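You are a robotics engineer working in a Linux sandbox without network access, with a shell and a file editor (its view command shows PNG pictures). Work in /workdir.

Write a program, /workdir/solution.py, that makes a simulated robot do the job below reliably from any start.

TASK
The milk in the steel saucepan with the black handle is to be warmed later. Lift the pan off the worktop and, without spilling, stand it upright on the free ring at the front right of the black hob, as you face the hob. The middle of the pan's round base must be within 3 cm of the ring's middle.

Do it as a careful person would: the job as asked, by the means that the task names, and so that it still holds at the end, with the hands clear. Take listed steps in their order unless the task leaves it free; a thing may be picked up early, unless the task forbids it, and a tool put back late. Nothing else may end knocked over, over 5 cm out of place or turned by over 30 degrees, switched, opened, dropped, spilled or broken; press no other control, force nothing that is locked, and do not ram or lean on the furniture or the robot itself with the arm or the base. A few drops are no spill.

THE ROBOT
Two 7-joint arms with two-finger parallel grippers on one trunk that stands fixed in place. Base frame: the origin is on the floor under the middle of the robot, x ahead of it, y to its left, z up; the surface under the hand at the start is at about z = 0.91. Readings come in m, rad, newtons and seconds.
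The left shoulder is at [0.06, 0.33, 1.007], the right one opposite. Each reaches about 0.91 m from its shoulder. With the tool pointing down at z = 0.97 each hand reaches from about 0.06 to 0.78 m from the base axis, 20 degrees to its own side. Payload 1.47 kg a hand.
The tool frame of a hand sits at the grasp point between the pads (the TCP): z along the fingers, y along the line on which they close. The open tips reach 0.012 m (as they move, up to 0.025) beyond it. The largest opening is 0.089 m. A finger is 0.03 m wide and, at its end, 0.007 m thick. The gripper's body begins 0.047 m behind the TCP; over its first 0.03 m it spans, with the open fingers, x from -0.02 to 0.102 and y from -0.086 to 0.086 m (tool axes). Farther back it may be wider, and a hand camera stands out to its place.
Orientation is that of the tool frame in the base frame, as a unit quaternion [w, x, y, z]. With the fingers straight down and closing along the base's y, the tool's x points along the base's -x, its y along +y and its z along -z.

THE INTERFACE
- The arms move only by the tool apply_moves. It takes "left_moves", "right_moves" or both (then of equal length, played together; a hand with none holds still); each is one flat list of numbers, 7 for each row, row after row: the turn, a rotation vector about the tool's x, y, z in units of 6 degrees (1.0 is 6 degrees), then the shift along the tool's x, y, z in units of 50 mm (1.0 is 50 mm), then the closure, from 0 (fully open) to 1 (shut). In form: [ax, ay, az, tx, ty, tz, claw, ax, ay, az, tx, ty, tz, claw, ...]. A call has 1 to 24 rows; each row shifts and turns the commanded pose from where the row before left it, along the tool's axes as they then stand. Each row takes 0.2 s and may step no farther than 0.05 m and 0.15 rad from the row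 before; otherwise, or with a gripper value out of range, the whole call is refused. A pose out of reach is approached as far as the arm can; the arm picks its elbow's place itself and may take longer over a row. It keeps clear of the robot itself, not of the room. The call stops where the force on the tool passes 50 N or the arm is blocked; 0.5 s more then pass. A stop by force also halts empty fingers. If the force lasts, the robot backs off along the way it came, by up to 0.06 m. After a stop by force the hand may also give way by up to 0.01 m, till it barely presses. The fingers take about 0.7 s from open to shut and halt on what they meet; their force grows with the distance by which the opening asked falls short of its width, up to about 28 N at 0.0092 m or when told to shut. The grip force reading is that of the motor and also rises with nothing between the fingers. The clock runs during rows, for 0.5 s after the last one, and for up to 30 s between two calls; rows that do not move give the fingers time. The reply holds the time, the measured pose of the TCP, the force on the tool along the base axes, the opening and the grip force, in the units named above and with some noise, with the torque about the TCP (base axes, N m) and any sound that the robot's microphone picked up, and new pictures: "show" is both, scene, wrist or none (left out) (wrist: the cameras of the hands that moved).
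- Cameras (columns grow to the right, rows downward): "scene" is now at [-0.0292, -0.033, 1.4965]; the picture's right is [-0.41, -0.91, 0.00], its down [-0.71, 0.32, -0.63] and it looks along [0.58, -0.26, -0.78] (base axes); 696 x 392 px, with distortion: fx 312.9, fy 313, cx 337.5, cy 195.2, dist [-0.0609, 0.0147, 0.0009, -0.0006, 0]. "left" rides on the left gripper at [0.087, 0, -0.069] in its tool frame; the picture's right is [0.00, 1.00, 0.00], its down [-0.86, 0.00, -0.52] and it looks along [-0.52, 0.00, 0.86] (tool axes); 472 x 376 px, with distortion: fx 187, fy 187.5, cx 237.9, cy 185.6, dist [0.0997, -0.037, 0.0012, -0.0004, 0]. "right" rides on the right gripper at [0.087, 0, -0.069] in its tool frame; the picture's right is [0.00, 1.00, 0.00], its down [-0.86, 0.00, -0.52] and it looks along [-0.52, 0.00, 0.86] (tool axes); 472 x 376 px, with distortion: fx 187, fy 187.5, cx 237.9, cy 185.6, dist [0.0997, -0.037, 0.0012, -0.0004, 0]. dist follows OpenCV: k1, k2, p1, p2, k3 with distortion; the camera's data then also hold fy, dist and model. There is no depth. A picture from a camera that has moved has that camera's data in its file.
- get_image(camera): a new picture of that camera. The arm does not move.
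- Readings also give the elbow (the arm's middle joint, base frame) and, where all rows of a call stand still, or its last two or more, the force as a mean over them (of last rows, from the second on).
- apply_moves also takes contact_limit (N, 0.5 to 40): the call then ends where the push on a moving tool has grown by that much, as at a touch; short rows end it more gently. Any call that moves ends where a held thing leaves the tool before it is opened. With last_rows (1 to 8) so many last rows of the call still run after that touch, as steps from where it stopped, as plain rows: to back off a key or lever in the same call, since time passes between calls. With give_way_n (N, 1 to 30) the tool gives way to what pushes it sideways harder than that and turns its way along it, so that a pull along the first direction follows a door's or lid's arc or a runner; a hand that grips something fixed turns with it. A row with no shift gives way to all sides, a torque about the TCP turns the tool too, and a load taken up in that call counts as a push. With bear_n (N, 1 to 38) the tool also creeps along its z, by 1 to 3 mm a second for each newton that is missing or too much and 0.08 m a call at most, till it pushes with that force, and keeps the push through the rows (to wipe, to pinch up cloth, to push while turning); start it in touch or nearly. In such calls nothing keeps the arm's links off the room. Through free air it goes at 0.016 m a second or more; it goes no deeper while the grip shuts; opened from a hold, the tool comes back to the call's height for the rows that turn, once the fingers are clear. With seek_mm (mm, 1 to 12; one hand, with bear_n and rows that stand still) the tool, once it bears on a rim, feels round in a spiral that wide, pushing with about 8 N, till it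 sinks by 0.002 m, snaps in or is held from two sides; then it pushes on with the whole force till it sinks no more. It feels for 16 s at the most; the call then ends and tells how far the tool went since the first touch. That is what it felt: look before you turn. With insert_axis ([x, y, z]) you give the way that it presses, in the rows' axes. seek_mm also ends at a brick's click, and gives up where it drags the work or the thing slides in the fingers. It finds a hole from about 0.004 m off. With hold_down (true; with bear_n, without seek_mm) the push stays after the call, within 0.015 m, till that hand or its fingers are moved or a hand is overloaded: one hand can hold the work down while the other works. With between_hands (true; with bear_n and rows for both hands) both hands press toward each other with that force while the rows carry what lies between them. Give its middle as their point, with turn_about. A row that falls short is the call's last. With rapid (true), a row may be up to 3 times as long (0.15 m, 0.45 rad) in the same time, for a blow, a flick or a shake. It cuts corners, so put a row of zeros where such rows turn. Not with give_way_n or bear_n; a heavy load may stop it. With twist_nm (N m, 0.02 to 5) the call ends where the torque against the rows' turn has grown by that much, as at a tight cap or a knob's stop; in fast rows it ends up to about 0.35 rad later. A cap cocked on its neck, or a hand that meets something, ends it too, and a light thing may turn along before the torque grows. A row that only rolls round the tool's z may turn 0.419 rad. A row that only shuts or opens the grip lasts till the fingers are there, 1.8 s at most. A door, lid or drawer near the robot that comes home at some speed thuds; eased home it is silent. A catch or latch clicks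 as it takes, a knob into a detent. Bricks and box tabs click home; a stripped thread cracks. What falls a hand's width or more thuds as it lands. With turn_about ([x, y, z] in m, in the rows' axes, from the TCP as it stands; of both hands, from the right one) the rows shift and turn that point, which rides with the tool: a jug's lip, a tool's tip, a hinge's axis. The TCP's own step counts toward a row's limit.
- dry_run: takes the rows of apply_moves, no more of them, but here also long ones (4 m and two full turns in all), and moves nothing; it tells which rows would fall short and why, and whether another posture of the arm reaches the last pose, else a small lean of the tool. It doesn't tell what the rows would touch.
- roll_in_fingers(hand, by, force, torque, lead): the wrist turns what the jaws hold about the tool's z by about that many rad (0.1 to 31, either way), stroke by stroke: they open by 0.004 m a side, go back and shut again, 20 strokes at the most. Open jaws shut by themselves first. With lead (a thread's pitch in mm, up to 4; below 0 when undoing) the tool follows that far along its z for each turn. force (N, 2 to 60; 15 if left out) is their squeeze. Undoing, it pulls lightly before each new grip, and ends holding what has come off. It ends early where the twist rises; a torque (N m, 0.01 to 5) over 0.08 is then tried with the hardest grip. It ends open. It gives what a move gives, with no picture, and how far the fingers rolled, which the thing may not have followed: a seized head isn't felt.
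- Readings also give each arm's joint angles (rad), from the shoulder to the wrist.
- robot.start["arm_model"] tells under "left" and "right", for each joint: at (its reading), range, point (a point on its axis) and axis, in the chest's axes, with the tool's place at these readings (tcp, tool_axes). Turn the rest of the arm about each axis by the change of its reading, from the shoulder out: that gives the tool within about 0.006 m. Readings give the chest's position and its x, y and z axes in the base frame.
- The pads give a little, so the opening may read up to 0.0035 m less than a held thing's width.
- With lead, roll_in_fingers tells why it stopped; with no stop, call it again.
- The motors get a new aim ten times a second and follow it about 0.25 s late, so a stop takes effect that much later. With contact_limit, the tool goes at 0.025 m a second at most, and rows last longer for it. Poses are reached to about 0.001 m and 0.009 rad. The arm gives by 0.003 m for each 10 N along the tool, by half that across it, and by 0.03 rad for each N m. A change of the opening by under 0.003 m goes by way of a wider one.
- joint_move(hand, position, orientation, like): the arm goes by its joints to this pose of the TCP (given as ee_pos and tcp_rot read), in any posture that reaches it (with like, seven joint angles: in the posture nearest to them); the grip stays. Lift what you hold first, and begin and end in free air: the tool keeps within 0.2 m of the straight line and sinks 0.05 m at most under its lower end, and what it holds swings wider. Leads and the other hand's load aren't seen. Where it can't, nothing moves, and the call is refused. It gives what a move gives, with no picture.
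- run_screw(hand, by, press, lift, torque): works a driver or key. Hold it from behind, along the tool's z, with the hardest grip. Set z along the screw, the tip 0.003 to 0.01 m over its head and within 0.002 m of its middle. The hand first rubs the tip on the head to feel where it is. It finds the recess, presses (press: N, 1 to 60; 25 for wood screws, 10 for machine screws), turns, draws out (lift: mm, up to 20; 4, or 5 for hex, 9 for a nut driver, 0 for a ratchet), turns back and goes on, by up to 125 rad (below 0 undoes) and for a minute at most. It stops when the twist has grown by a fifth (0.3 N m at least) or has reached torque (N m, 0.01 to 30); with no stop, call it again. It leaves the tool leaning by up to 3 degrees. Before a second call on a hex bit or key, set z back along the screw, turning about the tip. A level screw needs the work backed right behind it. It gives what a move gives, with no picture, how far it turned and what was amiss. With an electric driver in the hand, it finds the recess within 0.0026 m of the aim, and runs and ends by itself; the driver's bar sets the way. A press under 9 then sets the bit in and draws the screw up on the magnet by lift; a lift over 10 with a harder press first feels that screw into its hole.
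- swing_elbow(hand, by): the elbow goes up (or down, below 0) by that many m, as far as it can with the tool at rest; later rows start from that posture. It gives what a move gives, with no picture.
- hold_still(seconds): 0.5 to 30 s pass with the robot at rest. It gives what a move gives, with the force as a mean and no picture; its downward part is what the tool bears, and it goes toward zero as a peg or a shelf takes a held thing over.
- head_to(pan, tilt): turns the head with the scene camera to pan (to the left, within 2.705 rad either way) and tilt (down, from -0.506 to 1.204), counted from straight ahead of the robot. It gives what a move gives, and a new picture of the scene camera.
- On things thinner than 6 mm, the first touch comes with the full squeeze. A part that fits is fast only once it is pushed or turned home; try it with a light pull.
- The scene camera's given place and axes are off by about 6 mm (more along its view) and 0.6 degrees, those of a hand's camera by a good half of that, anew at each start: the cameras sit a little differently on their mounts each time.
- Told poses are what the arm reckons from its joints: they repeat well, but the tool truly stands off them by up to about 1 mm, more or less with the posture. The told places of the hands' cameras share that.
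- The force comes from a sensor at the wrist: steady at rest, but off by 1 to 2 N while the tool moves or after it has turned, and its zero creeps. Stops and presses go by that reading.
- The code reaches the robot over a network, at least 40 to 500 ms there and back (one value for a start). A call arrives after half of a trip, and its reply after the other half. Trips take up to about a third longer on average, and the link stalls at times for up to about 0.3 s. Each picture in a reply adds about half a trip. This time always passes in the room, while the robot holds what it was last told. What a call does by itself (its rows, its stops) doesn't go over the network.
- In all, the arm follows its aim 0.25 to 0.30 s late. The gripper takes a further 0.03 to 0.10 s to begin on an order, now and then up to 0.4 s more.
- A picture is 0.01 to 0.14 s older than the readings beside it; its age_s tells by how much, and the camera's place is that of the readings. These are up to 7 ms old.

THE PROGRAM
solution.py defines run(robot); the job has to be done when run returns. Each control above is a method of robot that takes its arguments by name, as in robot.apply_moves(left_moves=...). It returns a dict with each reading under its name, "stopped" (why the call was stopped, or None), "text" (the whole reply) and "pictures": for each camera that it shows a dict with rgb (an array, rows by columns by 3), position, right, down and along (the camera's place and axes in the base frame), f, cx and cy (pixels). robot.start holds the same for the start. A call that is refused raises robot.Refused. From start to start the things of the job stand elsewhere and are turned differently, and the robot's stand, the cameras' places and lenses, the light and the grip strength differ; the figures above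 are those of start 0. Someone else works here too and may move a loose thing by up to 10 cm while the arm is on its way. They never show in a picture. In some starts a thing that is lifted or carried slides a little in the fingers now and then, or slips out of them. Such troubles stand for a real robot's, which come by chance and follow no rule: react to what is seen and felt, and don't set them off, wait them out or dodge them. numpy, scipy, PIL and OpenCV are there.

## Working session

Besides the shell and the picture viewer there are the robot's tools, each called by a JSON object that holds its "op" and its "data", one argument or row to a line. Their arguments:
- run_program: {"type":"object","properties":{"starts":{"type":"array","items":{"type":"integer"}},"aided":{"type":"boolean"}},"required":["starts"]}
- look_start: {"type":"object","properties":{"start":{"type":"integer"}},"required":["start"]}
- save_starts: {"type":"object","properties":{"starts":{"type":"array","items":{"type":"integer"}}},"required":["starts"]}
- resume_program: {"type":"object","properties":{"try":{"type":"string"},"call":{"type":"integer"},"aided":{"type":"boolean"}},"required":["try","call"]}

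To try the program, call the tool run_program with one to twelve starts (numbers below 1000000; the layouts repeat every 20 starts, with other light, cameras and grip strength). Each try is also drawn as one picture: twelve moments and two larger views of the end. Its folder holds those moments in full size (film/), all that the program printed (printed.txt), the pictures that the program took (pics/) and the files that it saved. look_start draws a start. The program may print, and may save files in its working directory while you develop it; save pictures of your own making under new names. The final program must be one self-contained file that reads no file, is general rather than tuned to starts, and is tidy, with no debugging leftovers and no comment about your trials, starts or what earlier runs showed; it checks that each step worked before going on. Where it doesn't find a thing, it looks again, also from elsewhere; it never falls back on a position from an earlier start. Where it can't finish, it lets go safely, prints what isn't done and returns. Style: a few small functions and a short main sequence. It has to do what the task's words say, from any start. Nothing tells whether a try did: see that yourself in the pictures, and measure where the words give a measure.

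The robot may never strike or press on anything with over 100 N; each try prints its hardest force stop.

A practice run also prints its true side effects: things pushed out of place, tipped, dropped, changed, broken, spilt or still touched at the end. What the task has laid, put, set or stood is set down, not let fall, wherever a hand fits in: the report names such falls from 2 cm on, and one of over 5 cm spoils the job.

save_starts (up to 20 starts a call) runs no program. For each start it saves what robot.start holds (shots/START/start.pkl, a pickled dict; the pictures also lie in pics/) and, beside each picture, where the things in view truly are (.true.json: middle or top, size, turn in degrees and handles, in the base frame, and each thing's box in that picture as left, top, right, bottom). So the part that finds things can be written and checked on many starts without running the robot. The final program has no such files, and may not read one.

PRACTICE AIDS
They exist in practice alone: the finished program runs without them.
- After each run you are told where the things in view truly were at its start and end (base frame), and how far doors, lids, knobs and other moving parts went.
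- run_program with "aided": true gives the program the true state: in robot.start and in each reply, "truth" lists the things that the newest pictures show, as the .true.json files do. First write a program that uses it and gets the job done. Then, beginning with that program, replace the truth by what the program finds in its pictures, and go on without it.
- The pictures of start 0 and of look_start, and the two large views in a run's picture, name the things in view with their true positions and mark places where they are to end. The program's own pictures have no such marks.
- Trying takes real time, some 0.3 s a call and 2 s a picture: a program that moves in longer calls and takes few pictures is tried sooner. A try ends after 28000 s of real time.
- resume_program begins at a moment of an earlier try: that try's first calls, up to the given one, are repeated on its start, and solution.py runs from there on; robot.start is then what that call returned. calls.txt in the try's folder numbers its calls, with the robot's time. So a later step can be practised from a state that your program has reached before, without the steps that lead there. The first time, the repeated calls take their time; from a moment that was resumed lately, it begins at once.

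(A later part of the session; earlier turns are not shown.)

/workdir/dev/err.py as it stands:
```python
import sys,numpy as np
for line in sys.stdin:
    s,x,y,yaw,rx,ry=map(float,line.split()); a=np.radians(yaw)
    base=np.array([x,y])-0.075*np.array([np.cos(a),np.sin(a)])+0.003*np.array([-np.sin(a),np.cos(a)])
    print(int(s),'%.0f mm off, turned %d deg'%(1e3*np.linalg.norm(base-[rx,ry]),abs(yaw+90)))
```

{"op": "run_program", "data": {
  "starts": [710,1200,1321,1442,1563,1684,1805,1926,2047,2168,2289]
}}

```text
start 710: the program ran to its end; ended at 98 s after 49 calls; force stops 0; side effects: none; picture: runs/025_start710/film.png
truly, at the start (base frame, m): milk pan middle [0.548, -0.165, 0.959], turned -90.0 degrees; hob front right ring top [0.577, 0.129, 0.916], turned -90.0 degrees; hob two zone key middle [0.422, 0.226, 0.916], slid to -0.0 (shut 0.0, open 0.002); hob three zone key middle [0.422, 0.186, 0.916], slid to -0.0 (shut 0.0, open 0.002); hob one zone key middle [0.422, 0.266, 0.916], slid to -0.0 (shut 0.0, open 0.002); hob four zone key middle [0.422, 0.146, 0.916], slid to -0.0 (shut 0.0, open 0.002); microwave door middle [0.536, -0.744, 0.991], turned to 0.0 degrees (shut 0.0, open 100.0); hob plus key middle [0.422, 0.326, 0.916], slid to -0.0 (shut 0.0, open 0.002); hob minus key middle [0.422, 0.366, 0.916], slid to -0.0 (shut 0.0, open 0.002); teaspoon middle [0.42, -0.35, 0.917], turned -80.0 degrees; hob power key middle [0.422, 0.406, 0.916], slid to -0.0 (shut 0.0, open 0.002); mug middle [0.56, -0.418, 0.957], turned -90.0 degrees; oven temperature dial middle [0.315, 0.107, 0.816], turned to 0.0 degrees (shut 0.0, open 260.0); microwave power dial middle [0.508, -0.974, 1.044], turned to 180.0 degrees (shut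 0.0, open 180.0); kettle switch middle [0.663, -0.388, 0.948], turned to 0.0 degrees (shut 0.0, open 14.0); oven mode dial middle [0.315, 0.447, 0.816], turned to 0.0 degrees (shut 0.0, open 270.0)
truly, at the end (base frame, m): milk pan middle [0.569, 0.053, 0.965], turned -91.0 degrees; hob front right ring top [0.577, 0.129, 0.916], turned -90.0 degrees; hob power key middle [0.422, 0.406, 0.916], slid to -0.0 (shut 0.0, open 0.002); hob minus key middle [0.422, 0.366, 0.916], slid to -0.0 (shut 0.0, open 0.002); hob plus key middle [0.422, 0.326, 0.916], slid to -0.0 (shut 0.0, open 0.002); teaspoon middle [0.42, -0.35, 0.917], turned -80.0 degrees; kettle lid middle [0.76, -0.336, 1.125], turned to -0.0 degrees (shut 0.0, open 82.0); mug middle [0.56, -0.418, 0.957], turned -90.0 degrees; hob one zone key middle [0.422, 0.266, 0.916], slid to -0.0 (shut 0.0, open 0.002); oven mode dial middle [0.315, 0.447, 0.816], turned to 0.0 degrees (shut 0.0, open 270.0); hob two zone key middle [0.422, 0.226, 0.916], slid to -0.0 (shut 0.0, open 0.002); kettle switch middle [0.663, -0.388, 0.948], turned to 0.0 degrees (shut 0.0, open 14.0); hob three zone key middle [0.422, 0.186, 0.916], slid to -0.0 (shut 0.0, open 0.002)
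truly, parts that move: hob two zone key slides from 0 (shut) to 2 (open) mm: -0 at the start, -0 to -0 on the way, -0 at the end; hob three zone key slides from 0 (shut) to 2 (open) mm: -0 at the start, -0 to -0 on the way, -0 at the end; hob one zone key slides from 0 (shut) to 2 (open) mm: -0 at the start, -0 to -0 on the way, -0 at the end; hob four zone key slides from 0 (shut) to 2 (open) mm: -0 at the start, -0 to -0 on the way, -0 at the end; microwave door turns from 0 (shut) to 100 (open) degrees: 0 at the start, 0 to 0 on the way, 0 at the end; hob plus key slides from 0 (shut) to 2 (open) mm: -0 at the start, -0 to -0 on the way, -0 at the end; hob minus key slides from 0 (shut) to 2 (open) mm: -0 at the start, -0 to -0 on the way, -0 at the end; hob power key slides from 0 (shut) to 2 (open) mm: -0 at the start, -0 to -0 on the way, -0 at the end
Done: the pan stands 4 mm from the middle of the ring.

start 1200: the program ran to its end; ended at 86 s after 47 calls; force stops 0; side effects: none; picture: runs/025_start1200/film.png
truly, at the start (base frame, m): milk pan middle [0.537, -0.252, 0.959], turned -90.0 degrees; hob front right ring top [0.577, 0.079, 0.916], turned -90.0 degrees; hob three zone key middle [0.422, 0.136, 0.916], slid to -0.0 (shut 0.0, open 0.002); hob two zone key middle [0.422, 0.176, 0.916], slid to -0.0 (shut 0.0, open 0.002); hob four zone key middle [0.422, 0.096, 0.916], slid to -0.0 (shut 0.0, open 0.002); hob one zone key middle [0.422, 0.216, 0.916], slid to -0.0 (shut 0.0, open 0.002); hob plus key middle [0.422, 0.276, 0.916], slid to -0.0 (shut 0.0, open 0.002); hob minus key middle [0.422, 0.316, 0.916], slid to -0.0 (shut 0.0, open 0.002); hob power key middle [0.422, 0.356, 0.916], slid to -0.0 (shut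 0.0, open 0.002); oven temperature dial middle [0.315, 0.057, 0.816], turned to 0.0 degrees (shut 0.0, open 260.0); teaspoon middle [0.42, -0.4, 0.917], turned -80.0 degrees; oven mode dial middle [0.315, 0.397, 0.816], turned to 0.0 degrees (shut 0.0, open 270.0); mug middle [0.56, -0.468, 0.957], turned -90.0 degrees
truly, at the end (base frame, m): milk pan middle [0.57, 0.005, 0.965], turned -99.0 degrees; hob front right ring top [0.577, 0.079, 0.916], turned -90.0 degrees; hob power key middle [0.422, 0.356, 0.916], slid to -0.0 (shut 0.0, open 0.002); hob minus key middle [0.422, 0.316, 0.916], slid to -0.0 (shut 0.0, open 0.002); kettle lid middle [0.76, -0.386, 1.125], turned to -0.0 degrees (shut 0.0, open 82.0); hob plus key middle [0.422, 0.276, 0.916], slid to -0.0 (shut 0.0, open 0.002); teaspoon middle [0.42, -0.4, 0.917], turned -80.0 degrees; mug middle [0.56, -0.468, 0.957], turned -90.0 degrees; oven mode dial middle [0.315, 0.397, 0.816], turned to 0.0 degrees (shut 0.0, open 270.0); hob one zone key middle [0.422, 0.216, 0.916], slid to -0.0 (shut 0.0, open 0.002); kettle switch middle [0.663, -0.438, 0.948], turned to 0.0 degrees (shut 0.0, open 14.0)
truly, parts that move: hob three zone key slides from 0 (shut) to 2 (open) mm: -0 at the start, -0 to -0 on the way, -0 at the end; hob two zone key slides from 0 (shut) to 2 (open) mm: -0 at the start, -0 to -0 on the way, -0 at the end; hob four zone key slides from 0 (shut) to 2 (open) mm: -0 at the start, -0 to -0 on the way, -0 at the end; hob one zone key slides from 0 (shut) to 2 (open) mm: -0 at the start, -0 to -0 on the way, -0 at the end; hob plus key slides from 0 (shut) to 2 (open) mm: -0 at the start, -0 to -0 on the way, -0 at the end; hob minus key slides from 0 (shut) to 2 (open) mm: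 -0 at the start, -0 to -0 on the way, -0 at the end; hob power key slides from 0 (shut) to 2 (open) mm: -0 at the start, -0 to -0 on the way, -0 at the end; oven temperature dial turns from 0 (shut) to 260 (open) degrees: 0 at the start, 0 to 0 on the way, 0 at the end
Done: the pan stands 4 mm from the middle of the ring.

start 1321: the program ran to its end; ended at 81 s after 49 calls; force stops 0; side effects: none; picture: runs/025_start1321/film.png
truly, at the start (base frame, m): milk pan middle [0.486, -0.189, 0.959], turned -90.0 degrees; hob front right ring top [0.527, 0.129, 0.916], turned -90.0 degrees; hob three zone key middle [0.372, 0.187, 0.916], slid to -0.0 (shut 0.0, open 0.002); hob four zone key middle [0.372, 0.147, 0.916], slid to -0.0 (shut 0.0, open 0.002); hob two zone key middle [0.372, 0.227, 0.916], slid to -0.0 (shut 0.0, open 0.002); hob one zone key middle [0.372, 0.267, 0.916], slid to -0.0 (shut 0.0, open 0.002); hob plus key middle [0.372, 0.327, 0.916], slid to -0.0 (shut 0.0, open 0.002); hob minus key middle [0.372, 0.367, 0.916], slid to -0.0 (shut 0.0, open 0.002); teaspoon middle [0.37, -0.35, 0.917], turned -80.0 degrees; hob power key middle [0.372, 0.407, 0.916], slid to -0.0 (shut 0.0, open 0.002); mug middle [0.51, -0.418, 0.957], turned -90.0 degrees; oven temperature dial middle [0.265, 0.107, 0.816], turned to 0.0 degrees (shut 0.0, open 260.0); lid middle [0.77, -0.14, 1.063], turned -90.0 degrees; kettle middle [0.71, -0.364, 1.024], turned -90.0 degrees; oven mode dial middle [0.265, 0.447, 0.816], turned to 0.0 degrees (shut 0.0, open 270.0)
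truly, at the end (base frame, m): milk pan middle [0.521, 0.054, 0.965], turned -91.0 degrees; hob front right ring top [0.527, 0.129, 0.916], turned -90.0 degrees; hob power key middle [0.372, 0.407, 0.916], slid to -0.0 (shut 0.0, open 0.002); kettle lid middle [0.71, -0.336, 1.125], turned to -0.0 degrees (shut 0.0, open 82.0); hob minus key middle [0.372, 0.367, 0.916], slid to -0.0 (shut 0.0, open 0.002); hob plus key middle [0.372, 0.327, 0.916], slid to -0.0 (shut 0.0, open 0.002); mug middle [0.51, -0.418, 0.957], turned -90.0 degrees; teaspoon middle [0.37, -0.35, 0.917], turned -80.0 degrees; hob one zone key middle [0.372, 0.267, 0.916], slid to -0.0 (shut 0.0, open 0.002); kettle switch middle [0.613, -0.388, 0.948], turned to 0.0 degrees (shut 0.0, open 14.0); oven mode dial middle [0.265, 0.447, 0.816], turned to 0.0 degrees (shut 0.0, open 270.0); hob two zone key middle [0.372, 0.227, 0.916], slid to -0.0 (shut 0.0, open 0.002); kettle middle [0.71, -0.364, 1.024], turned -90.0 degrees; lid middle [0.77, -0.14, 1.063], turned -90.0 degrees; hob three zone key middle [0.372, 0.187, 0.916], slid to -0.0 (shut 0.0, open 0.002)
truly, parts that move: hob three zone key slides from 0 (shut) to 2 (open) mm: -0 at the start, -0 to -0 on the way, -0 at the end; hob four zone key slides from 0 (shut) to 2 (open) mm: -0 at the start, -0 to -0 on the way, -0 at the end; hob two zone key slides from 0 (shut) to 2 (open) mm: -0 at the start, -0 to -0 on the way, -0 at the end; hob one zone key slides from 0 (shut) to 2 (open) mm: -0 at the start, -0 to -0 on the way, -0 at the end; hob plus key slides from 0 (shut) to 2 (open) mm: -0 at the start, -0 to -0 on the way, -0 at the end; hob minus key slides from 0 (shut) to 2 (open) mm: -0 at the start, -0 to -0 on the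 way, -0 at the end; hob power key slides from 0 (shut) to 2 (open) mm: -0 at the start, -0 to -0 on the way, -0 at the end; oven temperature dial turns from 0 (shut) to 260 (open) degrees: 0 at the start, 0 to 0 on the way, 0 at the end
Done: the pan stands 4 mm from the middle of the ring.

start 1442: the program ran to its end; ended at 79 s after 48 calls; force stops 0; side effects: none; picture: runs/025_start1442/film.png
truly, at the start (base frame, m): milk pan middle [0.571, -0.112, 0.959], turned -90.0 degrees; hob front right ring top [0.577, 0.179, 0.916], turned -90.0 degrees; hob four zone key middle [0.422, 0.196, 0.916], slid to -0.0 (shut 0.0, open 0.002); hob three zone key middle [0.422, 0.236, 0.916], slid to -0.0 (shut 0.0, open 0.002); hob two zone key middle [0.422, 0.276, 0.916], slid to -0.0 (shut 0.0, open 0.002); hob one zone key middle [0.422, 0.316, 0.916], slid to -0.0 (shut 0.0, open 0.002); teaspoon middle [0.42, -0.3, 0.917], turned -80.0 degrees; hob plus key middle [0.422, 0.376, 0.916], slid to -0.0 (shut 0.0, open 0.002); mug middle [0.56, -0.368, 0.957], turned -90.0 degrees; hob minus key middle [0.422, 0.416, 0.916], slid to -0.0 (shut 0.0, open 0.002); oven temperature dial middle [0.315, 0.157, 0.816], turned to 0.0 degrees (shut 0.0, open 260.0); hob power key middle [0.422, 0.456, 0.916], slid to -0.0 (shut 0.0, open 0.002); kettle lid middle [0.76, -0.286, 1.125], turned to -0.0 degrees (shut 0.0, open 82.0); kettle switch middle [0.663, -0.338, 0.948], turned to 0.0 degrees (shut 0.0, open 14.0)
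truly, at the end (base frame, m): milk pan middle [0.574, 0.103, 0.965], turned -91.0 degrees; hob front right ring top [0.577, 0.179, 0.916], turned -90.0 degrees; hob power key middle [0.422, 0.456, 0.916], slid to -0.0 (shut 0.0, open 0.002); hob minus key middle [0.422, 0.416, 0.916], slid to -0.0 (shut 0.0, open 0.002); hob plus key middle [0.422, 0.376, 0.916], slid to -0.0 (shut 0.0, open 0.002); mug middle [0.56, -0.368, 0.957], turned -90.0 degrees; teaspoon middle [0.42, -0.3, 0.917], turned -80.0 degrees; hob one zone key middle [0.422, 0.316, 0.916], slid to -0.0 (shut 0.0, open 0.002); kettle lid middle [0.76, -0.286, 1.125], turned to -0.0 degrees (shut 0.0, open 82.0); hob two zone key middle [0.422, 0.276, 0.916], slid to -0.0 (shut 0.0, open 0.002); oven mode dial middle [0.315, 0.497, 0.816], turned to 0.0 degrees (shut 0.0, open 270.0); hob three zone key middle [0.422, 0.236, 0.916], slid to -0.0 (shut 0.0, open 0.002); kettle switch middle [0.663, -0.338, 0.948], turned to 0.0 degrees (shut 0.0, open 14.0); hob four zone key middle [0.422, 0.196, 0.916], slid to -0.0 (shut 0.0, open 0.002); kettle middle [0.76, -0.314, 1.024], turned -90.0 degrees
truly, parts that move: hob four zone key slides from 0 (shut) to 2 (open) mm: -0 at the start, -0 to -0 on the way, -0 at the end; hob three zone key slides from 0 (shut) to 2 (open) mm: -0 at the start, -0 to -0 on the way, -0 at the end; hob two zone key slides from 0 (shut) to 2 (open) mm: -0 at the start, -0 to -0 on the way, -0 at the end; hob one zone key slides from 0 (shut) to 2 (open) mm: -0 at the start, -0 to -0 on the way, -0 at the end; hob plus key slides from 0 (shut) to 2 (open) mm: -0 at the start, -0 to -0 on the way, -0 at the end; hob minus key slides from 0 (shut) to 2 (open) mm: -0 at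 the start, -0 to -0 on the way, -0 at the end; oven temperature dial turns from 0 (shut) to 260 (open) degrees: 0 at the start, 0 to 0 on the way, 0 at the end; hob power key slides from 0 (shut) to 2 (open) mm: -0 at the start, -0 to -0 on the way, -0 at the end
Done: the pan stands 1 mm from the middle of the ring.

start 1563: the program ran to its end; ended at 86 s after 48 calls; force stops 0; side effects: none; picture: runs/025_start1563/film.png
truly, at the start (base frame, m): milk pan middle [0.5, -0.167, 0.959], turned -90.0 degrees; hob front right ring top [0.527, 0.129, 0.916], turned -90.0 degrees; hob four zone key middle [0.372, 0.147, 0.916], slid to -0.0 (shut 0.0, open 0.002); hob three zone key middle [0.372, 0.187, 0.916], slid to -0.0 (shut 0.0, open 0.002); hob two zone key middle [0.372, 0.227, 0.916], slid to -0.0 (shut 0.0, open 0.002); hob one zone key middle [0.372, 0.267, 0.916], slid to -0.0 (shut 0.0, open 0.002); hob plus key middle [0.372, 0.327, 0.916], slid to -0.0 (shut 0.0, open 0.002); hob minus key middle [0.372, 0.367, 0.916], slid to -0.0 (shut 0.0, open 0.002); hob power key middle [0.372, 0.407, 0.916], slid to -0.0 (shut 0.0, open 0.002); teaspoon middle [0.37, -0.35, 0.917], turned -80.0 degrees; oven temperature dial middle [0.265, 0.107, 0.816], turned to 0.0 degrees (shut 0.0, open 260.0); mug middle [0.51, -0.418, 0.957], turned -90.0 degrees; kettle lid middle [0.71, -0.336, 1.125], turned to -0.0 degrees (shut 0.0, open 82.0); lid middle [0.77, -0.14, 1.063], turned -90.0 degrees; kettle switch middle [0.613, -0.388, 0.948], turned to 0.0 degrees (shut 0.0, open 14.0)
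truly, at the end (base frame, m): milk pan middle [0.518, 0.052, 0.965], turned -91.0 degrees; hob front right ring top [0.527, 0.129, 0.916], turned -90.0 degrees; hob power key middle [0.372, 0.407, 0.916], slid to -0.0 (shut 0.0, open 0.002); kettle lid middle [0.71, -0.336, 1.125], turned to -0.0 degrees (shut 0.0, open 82.0); hob minus key middle [0.372, 0.367, 0.916], slid to -0.0 (shut 0.0, open 0.002); hob plus key middle [0.372, 0.327, 0.916], slid to -0.0 (shut 0.0, open 0.002); mug middle [0.51, -0.418, 0.957], turned -90.0 degrees; teaspoon middle [0.37, -0.35, 0.917], turned -80.0 degrees; hob one zone key middle [0.372, 0.267, 0.916], slid to -0.0 (shut 0.0, open 0.002); kettle switch middle [0.613, -0.388, 0.948], turned to 0.0 degrees (shut 0.0, open 14.0); oven mode dial middle [0.265, 0.447, 0.816], turned to 0.0 degrees (shut 0.0, open 270.0); hob two zone key middle [0.372, 0.227, 0.916], slid to -0.0 (shut 0.0, open 0.002); kettle middle [0.71, -0.364, 1.024], turned -90.0 degrees; lid middle [0.77, -0.14, 1.063], turned -90.0 degrees; hob three zone key middle [0.372, 0.187, 0.916], slid to -0.0 (shut 0.0, open 0.002)
truly, parts that move: hob four zone key slides from 0 (shut) to 2 (open) mm: -0 at the start, -0 to -0 on the way, -0 at the end; hob three zone key slides from 0 (shut) to 2 (open) mm: -0 at the start, -0 to -0 on the way, -0 at the end; hob two zone key slides from 0 (shut) to 2 (open) mm: -0 at the start, -0 to -0 on the way, -0 at the end; hob one zone key slides from 0 (shut) to 2 (open) mm: -0 at the start, -0 to -0 on the way, -0 at the end; hob plus key slides from 0 (shut) to 2 (open) mm: -0 at the start, -0 to -0 on the way, -0 at the end; hob minus key slides from 0 (shut) to 2 (open) mm: -0 at the start, -0 to -0 on the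 way, -0 at the end; hob power key slides from 0 (shut) to 2 (open) mm: -0 at the start, -0 to -0 on the way, -0 at the end; oven temperature dial turns from 0 (shut) to 260 (open) degrees: 0 at the start, 0 to 0 on the way, 0 at the end
Done: the pan stands 4 mm from the middle of the ring.

start 1684: the program ran to its end; ended at 82 s after 48 calls; force stops 0; side effects: none; picture: runs/025_start1684/film.png
truly, at the start (base frame, m): milk pan middle [0.615, -0.165, 0.959], turned -90.0 degrees; hob front right ring top [0.627, 0.129, 0.916], turned -90.0 degrees; hob four zone key middle [0.472, 0.146, 0.916], slid to -0.0 (shut 0.0, open 0.002); hob three zone key middle [0.472, 0.186, 0.916], slid to -0.0 (shut 0.0, open 0.002); hob two zone key middle [0.472, 0.226, 0.916], slid to -0.0 (shut 0.0, open 0.002); microwave door middle [0.586, -0.744, 0.991], turned to 0.0 degrees (shut 0.0, open 100.0); hob one zone key middle [0.472, 0.266, 0.916], slid to -0.0 (shut 0.0, open 0.002); hob plus key middle [0.472, 0.326, 0.916], slid to -0.0 (shut 0.0, open 0.002); teaspoon middle [0.47, -0.35, 0.917], turned -80.0 degrees; hob minus key middle [0.472, 0.366, 0.916], slid to -0.0 (shut 0.0, open 0.002); mug middle [0.61, -0.418, 0.957], turned -90.0 degrees; oven temperature dial middle [0.365, 0.107, 0.816], turned to 0.0 degrees (shut 0.0, open 260.0); hob power key middle [0.472, 0.406, 0.916], slid to -0.0 (shut 0.0, open 0.002); microwave power dial middle [0.558, -0.974, 1.044], turned to 180.0 degrees (shut 0.0, open 180.0)
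truly, at the end (base frame, m): milk pan middle [0.62, 0.053, 0.965], turned -91.0 degrees; hob front right ring top [0.627, 0.129, 0.916], turned -90.0 degrees; hob power key middle [0.472, 0.406, 0.916], slid to -0.0 (shut 0.0, open 0.002); hob minus key middle [0.472, 0.366, 0.916], slid to -0.0 (shut 0.0, open 0.002); teaspoon middle [0.47, -0.35, 0.917], turned -80.0 degrees; hob plus key middle [0.472, 0.326, 0.916], slid to -0.0 (shut 0.0, open 0.002); mug middle [0.61, -0.418, 0.957], turned -90.0 degrees; oven mode dial middle [0.365, 0.447, 0.816], turned to 0.0 degrees (shut 0.0, open 270.0); hob one zone key middle [0.472, 0.266, 0.916], slid to -0.0 (shut 0.0, open 0.002); kettle lid middle [0.81, -0.336, 1.125], turned to -0.0 degrees (shut 0.0, open 82.0); hob two zone key middle [0.472, 0.226, 0.916], slid to -0.0 (shut 0.0, open 0.002)
truly, parts that move: hob four zone key slides from 0 (shut) to 2 (open) mm: -0 at the start, -0 to -0 on the way, -0 at the end; hob three zone key slides from 0 (shut) to 2 (open) mm: -0 at the start, -0 to -0 on the way, -0 at the end; hob two zone key slides from 0 (shut) to 2 (open) mm: -0 at the start, -0 to -0 on the way, -0 at the end; microwave door turns from 0 (shut) to 100 (open) degrees: 0 at the start, 0 to 0 on the way, 0 at the end; hob one zone key slides from 0 (shut) to 2 (open) mm: -0 at the start, -0 to -0 on the way, -0 at the end; hob plus key slides from 0 (shut) to 2 (open) mm: -0 at the start, -0 to -0 on the way, -0 at the end; hob minus key slides from 0 (shut) to 2 (open) mm: -0 at the start, -0 to -0 on the way, -0 at the end; oven temperature dial turns from 0 (shut) to 260 (open) degrees: 0 at the start, 0 to 0 on the way, 0 at the end
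Done: the pan stands 4 mm from the middle of the ring.

start 1805: the program ran to its end; ended at 92 s after 48 calls; force stops 0; side effects: none; picture: runs/025_start1805/film.png
truly, at the start (base frame, m): milk pan middle [0.565, -0.188, 0.959], turned -90.0 degrees; hob front right ring top [0.576, 0.129, 0.916], turned -90.0 degrees; microwave door middle [0.536, -0.744, 0.991], turned to 0.0 degrees (shut 0.0, open 100.0); hob four zone key middle [0.422, 0.147, 0.916], slid to -0.0 (shut 0.0, open 0.002); hob three zone key middle [0.422, 0.187, 0.916], slid to -0.0 (shut 0.0, open 0.002); hob two zone key middle [0.422, 0.227, 0.916], slid to -0.0 (shut 0.0, open 0.002); hob one zone key middle [0.422, 0.267, 0.916], slid to -0.0 (shut 0.0, open 0.002); teaspoon middle [0.42, -0.35, 0.917], turned -80.0 degrees; hob plus key middle [0.422, 0.327, 0.916], slid to -0.0 (shut 0.0, open 0.002); mug middle [0.56, -0.418, 0.957], turned -90.0 degrees; hob minus key middle [0.422, 0.367, 0.916], slid to -0.0 (shut 0.0, open 0.002); oven temperature dial middle [0.315, 0.107, 0.816], turned to 0.0 degrees (shut 0.0, open 260.0); hob power key middle [0.422, 0.407, 0.916], slid to -0.0 (shut 0.0, open 0.002); kettle switch middle [0.663, -0.387, 0.948], turned to 0.0 degrees (shut 0.0, open 14.0); microwave timer dial middle [0.508, -0.973, 0.947], turned to 0.0 degrees (shut 0.0, open 300.0); microwave turntable middle [0.701, -0.752, 0.898], turned to 0.0 degrees (shut 0.0, open 90.0)
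truly, at the end (base frame, m): milk pan middle [0.57, 0.055, 0.965], turned -95.0 degrees; hob front right ring top [0.576, 0.129, 0.916], turned -90.0 degrees; hob power key middle [0.422, 0.407, 0.916], slid to -0.0 (shut 0.0, open 0.002); hob minus key middle [0.422, 0.367, 0.916], slid to -0.0 (shut 0.0, open 0.002); hob plus key middle [0.422, 0.327, 0.916], slid to -0.0 (shut 0.0, open 0.002); teaspoon middle [0.42, -0.35, 0.917], turned -80.0 degrees; kettle lid middle [0.761, -0.335, 1.125], turned to -0.0 degrees (shut 0.0, open 82.0); mug middle [0.56, -0.418, 0.957], turned -90.0 degrees; hob one zone key middle [0.422, 0.267, 0.916], slid to -0.0 (shut 0.0, open 0.002); oven mode dial middle [0.315, 0.447, 0.816], turned to 0.0 degrees (shut 0.0, open 270.0); hob two zone key middle [0.422, 0.227, 0.916], slid to -0.0 (shut 0.0, open 0.002); kettle switch middle [0.663, -0.387, 0.948], turned to 0.0 degrees (shut 0.0, open 14.0); hob three zone key middle [0.422, 0.187, 0.916], slid to -0.0 (shut 0.0, open 0.002)
truly, parts that move: microwave door turns from 0 (shut) to 100 (open) degrees: 0 at the start, 0 to 0 on the way, 0 at the end; hob four zone key slides from 0 (shut) to 2 (open) mm: -0 at the start, -0 to -0 on the way, -0 at the end; hob three zone key slides from 0 (shut) to 2 (open) mm: -0 at the start, -0 to -0 on the way, -0 at the end; hob two zone key slides from 0 (shut) to 2 (open) mm: -0 at the start, -0 to -0 on the way, -0 at the end; hob one zone key slides from 0 (shut) to 2 (open) mm: -0 at the start, -0 to -0 on the way, -0 at the end; hob plus key slides from 0 (shut) to 2 (open) mm: -0 at the start, -0 to -0 on the way, -0 at the end; hob minus key slides from 0 (shut) to 2 (open) mm: -0 at the start, -0 to -0 on the way, -0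 at the end; oven temperature dial turns from 0 (shut) to 260 (open) degrees: 0 at the start, 0 to 0 on the way, 0 at the end
Done: the pan stands 3 mm from the middle of the ring.

start 1926: the program ran to its end; ended at 78 s after 48 calls; force stops 0; side effects: none; picture: runs/025_start1926/film.png
truly, at the start (base frame, m): milk pan middle [0.493, -0.234, 0.959], turned -90.0 degrees; hob front right ring top [0.527, 0.079, 0.916], turned -90.0 degrees; hob four zone key middle [0.372, 0.097, 0.916], slid to -0.0 (shut 0.0, open 0.002); hob three zone key middle [0.372, 0.137, 0.916], slid to -0.0 (shut 0.0, open 0.002); hob two zone key middle [0.372, 0.177, 0.916], slid to -0.0 (shut 0.0, open 0.002); hob one zone key middle [0.372, 0.217, 0.916], slid to -0.0 (shut 0.0, open 0.002); hob plus key middle [0.372, 0.277, 0.916], slid to -0.0 (shut 0.0, open 0.002); hob minus key middle [0.372, 0.317, 0.916], slid to -0.0 (shut 0.0, open 0.002); hob power key middle [0.372, 0.357, 0.916], slid to -0.0 (shut 0.0, open 0.002); teaspoon middle [0.37, -0.4, 0.917], turned -80.0 degrees; oven temperature dial middle [0.265, 0.057, 0.816], turned to 0.0 degrees (shut 0.0, open 260.0); mug middle [0.51, -0.468, 0.957], turned -90.0 degrees; kettle lid middle [0.71, -0.386, 1.125], turned to -0.0 degrees (shut 0.0, open 82.0); lid middle [0.77, -0.19, 1.063], turned -90.0 degrees
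truly, at the end (base frame, m): milk pan middle [0.518, 0.002, 0.965], turned -91.0 degrees; hob front right ring top [0.527, 0.079, 0.916], turned -90.0 degrees; hob power key middle [0.372, 0.357, 0.916], slid to -0.0 (shut 0.0, open 0.002); kettle lid middle [0.71, -0.386, 1.125], turned to -0.0 degrees (shut 0.0, open 82.0); hob minus key middle [0.372, 0.317, 0.916], slid to -0.0 (shut 0.0, open 0.002); hob plus key middle [0.372, 0.277, 0.916], slid to -0.0 (shut 0.0, open 0.002); mug middle [0.51, -0.468, 0.957], turned -90.0 degrees; teaspoon middle [0.37, -0.4, 0.917], turned -80.0 degrees; oven mode dial middle [0.265, 0.397, 0.816], turned to 0.0 degrees (shut 0.0, open 270.0); hob one zone key middle [0.372, 0.217, 0.916], slid to -0.0 (shut 0.0, open 0.002); lid middle [0.77, -0.19, 1.063], turned -90.0 degrees; kettle switch middle [0.613, -0.438, 0.948], turned to 0.0 degrees (shut 0.0, open 14.0); kettle middle [0.71, -0.414, 1.024], turned -90.0 degrees; hob two zone key middle [0.372, 0.177, 0.916], slid to -0.0 (shut 0.0, open 0.002)
truly, parts that move: hob four zone key slides from 0 (shut) to 2 (open) mm: -0 at the start, -0 to -0 on the way, -0 at the end; hob three zone key slides from 0 (shut) to 2 (open) mm: -0 at the start, -0 to -0 on the way, -0 at the end; hob two zone key slides from 0 (shut) to 2 (open) mm: -0 at the start, -0 to -0 on the way, -0 at the end; hob one zone key slides from 0 (shut) to 2 (open) mm: -0 at the start, -0 to -0 on the way, -0 at the end; hob plus key slides from 0 (shut) to 2 (open) mm: -0 at the start, -0 to -0 on the way, -0 at the end; hob minus key slides from 0 (shut) to 2 (open) mm: -0 at the start, -0 to -0 on the way, -0 at the end; hob power key slides from 0 (shut) to 2 (open) mm: -0 at the start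, -0 to -0 on the way, -0 at the end; oven temperature dial turns from 0 (shut) to 260 (open) degrees: 0 at the start, 0 to 0 on the way, 0 at the end
Done: the pan stands 5 mm from the middle of the ring.

start 2047: the program ran to its end; ended at 103 s after 48 calls; force stops 0; side effects: none; picture: runs/025_start2047/film.png
truly, at the start (base frame, m): milk pan middle [0.588, -0.116, 0.959], turned -90.0 degrees; hob front right ring top [0.627, 0.179, 0.916], turned -90.0 degrees; hob three zone key middle [0.472, 0.236, 0.916], slid to -0.0 (shut 0.0, open 0.002); hob four zone key middle [0.472, 0.196, 0.916], slid to -0.0 (shut 0.0, open 0.002); hob two zone key middle [0.472, 0.276, 0.916], slid to -0.0 (shut 0.0, open 0.002); hob one zone key middle [0.472, 0.316, 0.916], slid to -0.0 (shut 0.0, open 0.002); hob plus key middle [0.472, 0.376, 0.916], slid to -0.0 (shut 0.0, open 0.002); hob minus key middle [0.472, 0.416, 0.916], slid to -0.0 (shut 0.0, open 0.002); hob power key middle [0.472, 0.456, 0.916], slid to -0.0 (shut 0.0, open 0.002); oven temperature dial middle [0.365, 0.157, 0.816], turned to 0.0 degrees (shut 0.0, open 260.0); teaspoon middle [0.47, -0.3, 0.917], turned -80.0 degrees; mug middle [0.61, -0.368, 0.957], turned -90.0 degrees
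truly, at the end (base frame, m): milk pan middle [0.624, 0.105, 0.965], turned -92.0 degrees; hob front right ring top [0.627, 0.179, 0.916], turned -90.0 degrees; hob power key middle [0.472, 0.456, 0.916], slid to -0.0 (shut 0.0, open 0.002); hob minus key middle [0.472, 0.416, 0.916], slid to -0.0 (shut 0.0, open 0.002); teaspoon middle [0.47, -0.3, 0.917], turned -80.0 degrees; hob plus key middle [0.472, 0.376, 0.916], slid to -0.0 (shut 0.0, open 0.002); mug middle [0.61, -0.368, 0.957], turned -90.0 degrees; hob one zone key middle [0.472, 0.316, 0.916], slid to -0.0 (shut 0.0, open 0.002); oven mode dial middle [0.365, 0.497, 0.816], turned to 0.0 degrees (shut 0.0, open 270.0); hob two zone key middle [0.472, 0.276, 0.916], slid to -0.0 (shut 0.0, open 0.002); kettle lid middle [0.81, -0.286, 1.125], turned to -0.0 degrees (shut 0.0, open 82.0); hob three zone key middle [0.472, 0.236, 0.916], slid to -0.0 (shut 0.0, open 0.002); kettle switch middle [0.713, -0.338, 0.948], turned to 0.0 degrees (shut 0.0, open 14.0)
truly, parts that move: hob three zone key slides from 0 (shut) to 2 (open) mm: -0 at the start, -0 to -0 on the way, -0 at the end; hob four zone key slides from 0 (shut) to 2 (open) mm: -0 at the start, -0 to -0 on the way, -0 at the end; hob two zone key slides from 0 (shut) to 2 (open) mm: -0 at the start, -0 to -0 on the way, -0 at the end; hob one zone key slides from 0 (shut) to 2 (open) mm: -0 at the start, -0 to -0 on the way, -0 at the end; hob plus key slides from 0 (shut) to 2 (open) mm: -0 at the start, -0 to -0 on the way, -0 at the end; hob minus key slides from 0 (shut) to 2 (open) mm: -0 at the start, -0 to -0 on the way, -0 at the end; hob power key slides from 0 (shut) to 2 (open) mm: -0 at the start, -0 to -0 on the way, -0 at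 the end; oven temperature dial turns from 0 (shut) to 260 (open) degrees: 0 at the start, 0 to 0 on the way, 0 at the end
Done: the pan stands 1 mm from the middle of the ring.

start 2168: the program ran to its end; ended at 76 s after 47 calls; force stops 0; side effects: none; picture: runs/025_start2168/film.png
truly, at the start (base frame, m): milk pan middle [0.492, -0.203, 0.959], turned -90.0 degrees; hob front right ring top [0.527, 0.129, 0.916], turned -90.0 degrees; hob four zone key middle [0.372, 0.147, 0.916], slid to -0.0 (shut 0.0, open 0.002); hob three zone key middle [0.372, 0.187, 0.916], slid to -0.0 (shut 0.0, open 0.002); hob two zone key middle [0.372, 0.227, 0.916], slid to -0.0 (shut 0.0, open 0.002); hob one zone key middle [0.372, 0.267, 0.916], slid to -0.0 (shut 0.0, open 0.002); hob plus key middle [0.372, 0.327, 0.916], slid to -0.0 (shut 0.0, open 0.002); hob minus key middle [0.372, 0.367, 0.916], slid to -0.0 (shut 0.0, open 0.002); teaspoon middle [0.37, -0.35, 0.917], turned -80.0 degrees; mug middle [0.51, -0.418, 0.957], turned -90.0 degrees; oven temperature dial middle [0.265, 0.107, 0.816], turned to 0.0 degrees (shut 0.0, open 260.0); hob power key middle [0.372, 0.407, 0.916], slid to -0.0 (shut 0.0, open 0.002); kettle lid middle [0.71, -0.336, 1.125], turned to -0.0 degrees (shut 0.0, open 82.0); lid middle [0.77, -0.14, 1.063], turned -90.0 degrees; kettle switch middle [0.613, -0.388, 0.948], turned to 0.0 degrees (shut 0.0, open 14.0)
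truly, at the end (base frame, m): milk pan middle [0.516, 0.054, 0.965], turned -97.0 degrees; hob front right ring top [0.527, 0.129, 0.916], turned -90.0 degrees; hob power key middle [0.372, 0.407, 0.916], slid to -0.0 (shut 0.0, open 0.002); kettle lid middle [0.71, -0.336, 1.125], turned to -0.0 degrees (shut 0.0, open 82.0); hob minus key middle [0.372, 0.367, 0.916], slid to -0.0 (shut 0.0, open 0.002); hob plus key middle [0.372, 0.327, 0.916], slid to -0.0 (shut 0.0, open 0.002); mug middle [0.51, -0.418, 0.957], turned -90.0 degrees; teaspoon middle [0.37, -0.35, 0.917], turned -80.0 degrees; hob one zone key middle [0.372, 0.267, 0.916], slid to -0.0 (shut 0.0, open 0.002); kettle switch middle [0.613, -0.388, 0.948], turned to 0.0 degrees (shut 0.0, open 14.0); oven mode dial middle [0.265, 0.447, 0.816], turned to 0.0 degrees (shut 0.0, open 270.0); hob two zone key middle [0.372, 0.227, 0.916], slid to -0.0 (shut 0.0, open 0.002); kettle middle [0.71, -0.364, 1.024], turned -90.0 degrees; lid middle [0.77, -0.14, 1.063], turned -90.0 degrees; hob three zone key middle [0.372, 0.187, 0.916], slid to -0.0 (shut 0.0, open 0.002)
truly, parts that move: hob four zone key slides from 0 (shut) to 2 (open) mm: -0 at the start, -0 to -0 on the way, -0 at the end; hob three zone key slides from 0 (shut) to 2 (open) mm: -0 at the start, -0 to -0 on the way, -0 at the end; hob two zone key slides from 0 (shut) to 2 (open) mm: -0 at the start, -0 to -0 on the way, -0 at the end; hob one zone key slides from 0 (shut) to 2 (open) mm: -0 at the start, -0 to -0 on the way, -0 at the end; hob plus key slides from 0 (shut) to 2 (open) mm: -0 at the start, -0 to -0 on the way, -0 at the end; hob minus key slides from 0 (shut) to 2 (open) mm: -0 at the start, -0 to -0 on the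 way, -0 at the end; oven temperature dial turns from 0 (shut) to 260 (open) degrees: 0 at the start, 0 to 0 on the way, 0 at the end; hob power key slides from 0 (shut) to 2 (open) mm: -0 at the start, -0 to -0 on the way, -0 at the end
Done: the pan stands 2 mm from the middle of the ring.

start 2289: the program ran to its end; ended at 80 s after 47 calls; force stops 0; side effects: none; picture: runs/025_start2289/film.png
truly, at the start (base frame, m): milk pan middle [0.556, -0.164, 0.959], turned -90.0 degrees; hob front right ring top [0.577, 0.129, 0.916], turned -90.0 degrees; hob four zone key middle [0.422, 0.146, 0.916], slid to -0.0 (shut 0.0, open 0.002); hob three zone key middle [0.422, 0.186, 0.916], slid to -0.0 (shut 0.0, open 0.002); hob two zone key middle [0.422, 0.226, 0.916], slid to -0.0 (shut 0.0, open 0.002); hob one zone key middle [0.422, 0.266, 0.916], slid to -0.0 (shut 0.0, open 0.002); hob plus key middle [0.422, 0.326, 0.916], slid to -0.0 (shut 0.0, open 0.002); teaspoon middle [0.42, -0.35, 0.917], turned -80.0 degrees; hob minus key middle [0.422, 0.366, 0.916], slid to -0.0 (shut 0.0, open 0.002); hob power key middle [0.422, 0.406, 0.916], slid to -0.0 (shut 0.0, open 0.002); oven temperature dial middle [0.315, 0.107, 0.816], turned to 0.0 degrees (shut 0.0, open 260.0); mug middle [0.56, -0.418, 0.957], turned -90.0 degrees; kettle lid middle [0.76, -0.336, 1.125], turned to -0.0 degrees (shut 0.0, open 82.0)
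truly, at the end (base frame, m): milk pan middle [0.57, 0.054, 0.965], turned -96.0 degrees; hob front right ring top [0.577, 0.129, 0.916], turned -90.0 degrees; hob power key middle [0.422, 0.406, 0.916], slid to -0.0 (shut 0.0, open 0.002); hob minus key middle [0.422, 0.366, 0.916], slid to -0.0 (shut 0.0, open 0.002); hob plus key middle [0.422, 0.326, 0.916], slid to -0.0 (shut 0.0, open 0.002); teaspoon middle [0.42, -0.35, 0.917], turned -80.0 degrees; kettle lid middle [0.76, -0.336, 1.125], turned to -0.0 degrees (shut 0.0, open 82.0); mug middle [0.56, -0.418, 0.957], turned -90.0 degrees; hob one zone key middle [0.422, 0.266, 0.916], slid to -0.0 (shut 0.0, open 0.002); oven mode dial middle [0.315, 0.447, 0.816], turned to 0.0 degrees (shut 0.0, open 270.0); hob two zone key middle [0.422, 0.226, 0.916], slid to -0.0 (shut 0.0, open 0.002); kettle switch middle [0.663, -0.388, 0.948], turned to 0.0 degrees (shut 0.0, open 14.0); hob three zone key middle [0.422, 0.186, 0.916], slid to -0.0 (shut 0.0, open 0.002)
truly, parts that move: hob four zone key slides from 0 (shut) to 2 (open) mm: -0 at the start, -0 to -0 on the way, -0 at the end; hob three zone key slides from 0 (shut) to 2 (open) mm: -0 at the start, -0 to -0 on the way, -0 at the end; hob two zone key slides from 0 (shut) to 2 (open) mm: -0 at the start, -0 to -0 on the way, -0 at the end; hob one zone key slides from 0 (shut) to 2 (open) mm: -0 at the start, -0 to -0 on the way, -0 at the end; hob plus key slides from 0 (shut) to 2 (open) mm: -0 at the start, -0 to -0 on the way, -0 at the end; hob minus key slides from 0 (shut) to 2 (open) mm: -0 at the start, -0 to -0 on the way, -0 at the end; hob power key slides from 0 (shut) to 2 (open) mm: -0 at the start, -0 to -0 on the way, -0 at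 the end; oven temperature dial turns from 0 (shut) to 260 (open) degrees: 0 at the start, 0 to 0 on the way, 0 at the end
Done: the pan stands 3 mm from the middle of the ring.
```

```bash
cd /workdir && cmp solution.py runs/025_start2289/solution.py && echo same file && grep -nE 'DBG|open\(|imwrite|pickle|truth' solution.py; python3 dev/err.py <<'EOF'
710 0.569 0.053 -91 0.577 0.129
1200 0.570 0.005 -99 0.577 0.079
1321 0.521 0.054 -91 0.527 0.129
1442 0.574 0.103 -91 0.577 0.179
1563 0.518 0.052 -91 0.527 0.129
1684 0.620 0.053 -91 0.627 0.129
1805 0.570 0.055 -95 0.576 0.129
1926 0.518 0.002 -91 0.527 0.079
2047 0.624 0.105 -92 0.627 0.179
2168 0.516 0.054 -97 0.527 0.129
2289 0.570 0.054 -96 0.577 0.129
EOF
```

```text
same file
710 4 mm off, turned 1 deg
1200 8 mm off, turned 9 deg
1321 2 mm off, turned 1 deg
1442 2 mm off, turned 1 deg
1563 5 mm off, turned 1 deg
1684 3 mm off, turned 1 deg
1805 4 mm off, turned 5 deg
1926 5 mm off, turned 1 deg
2047 3 mm off, turned 2 deg
2168 1 mm off, turned 7 deg
2289 4 mm off, turned 6 deg
```

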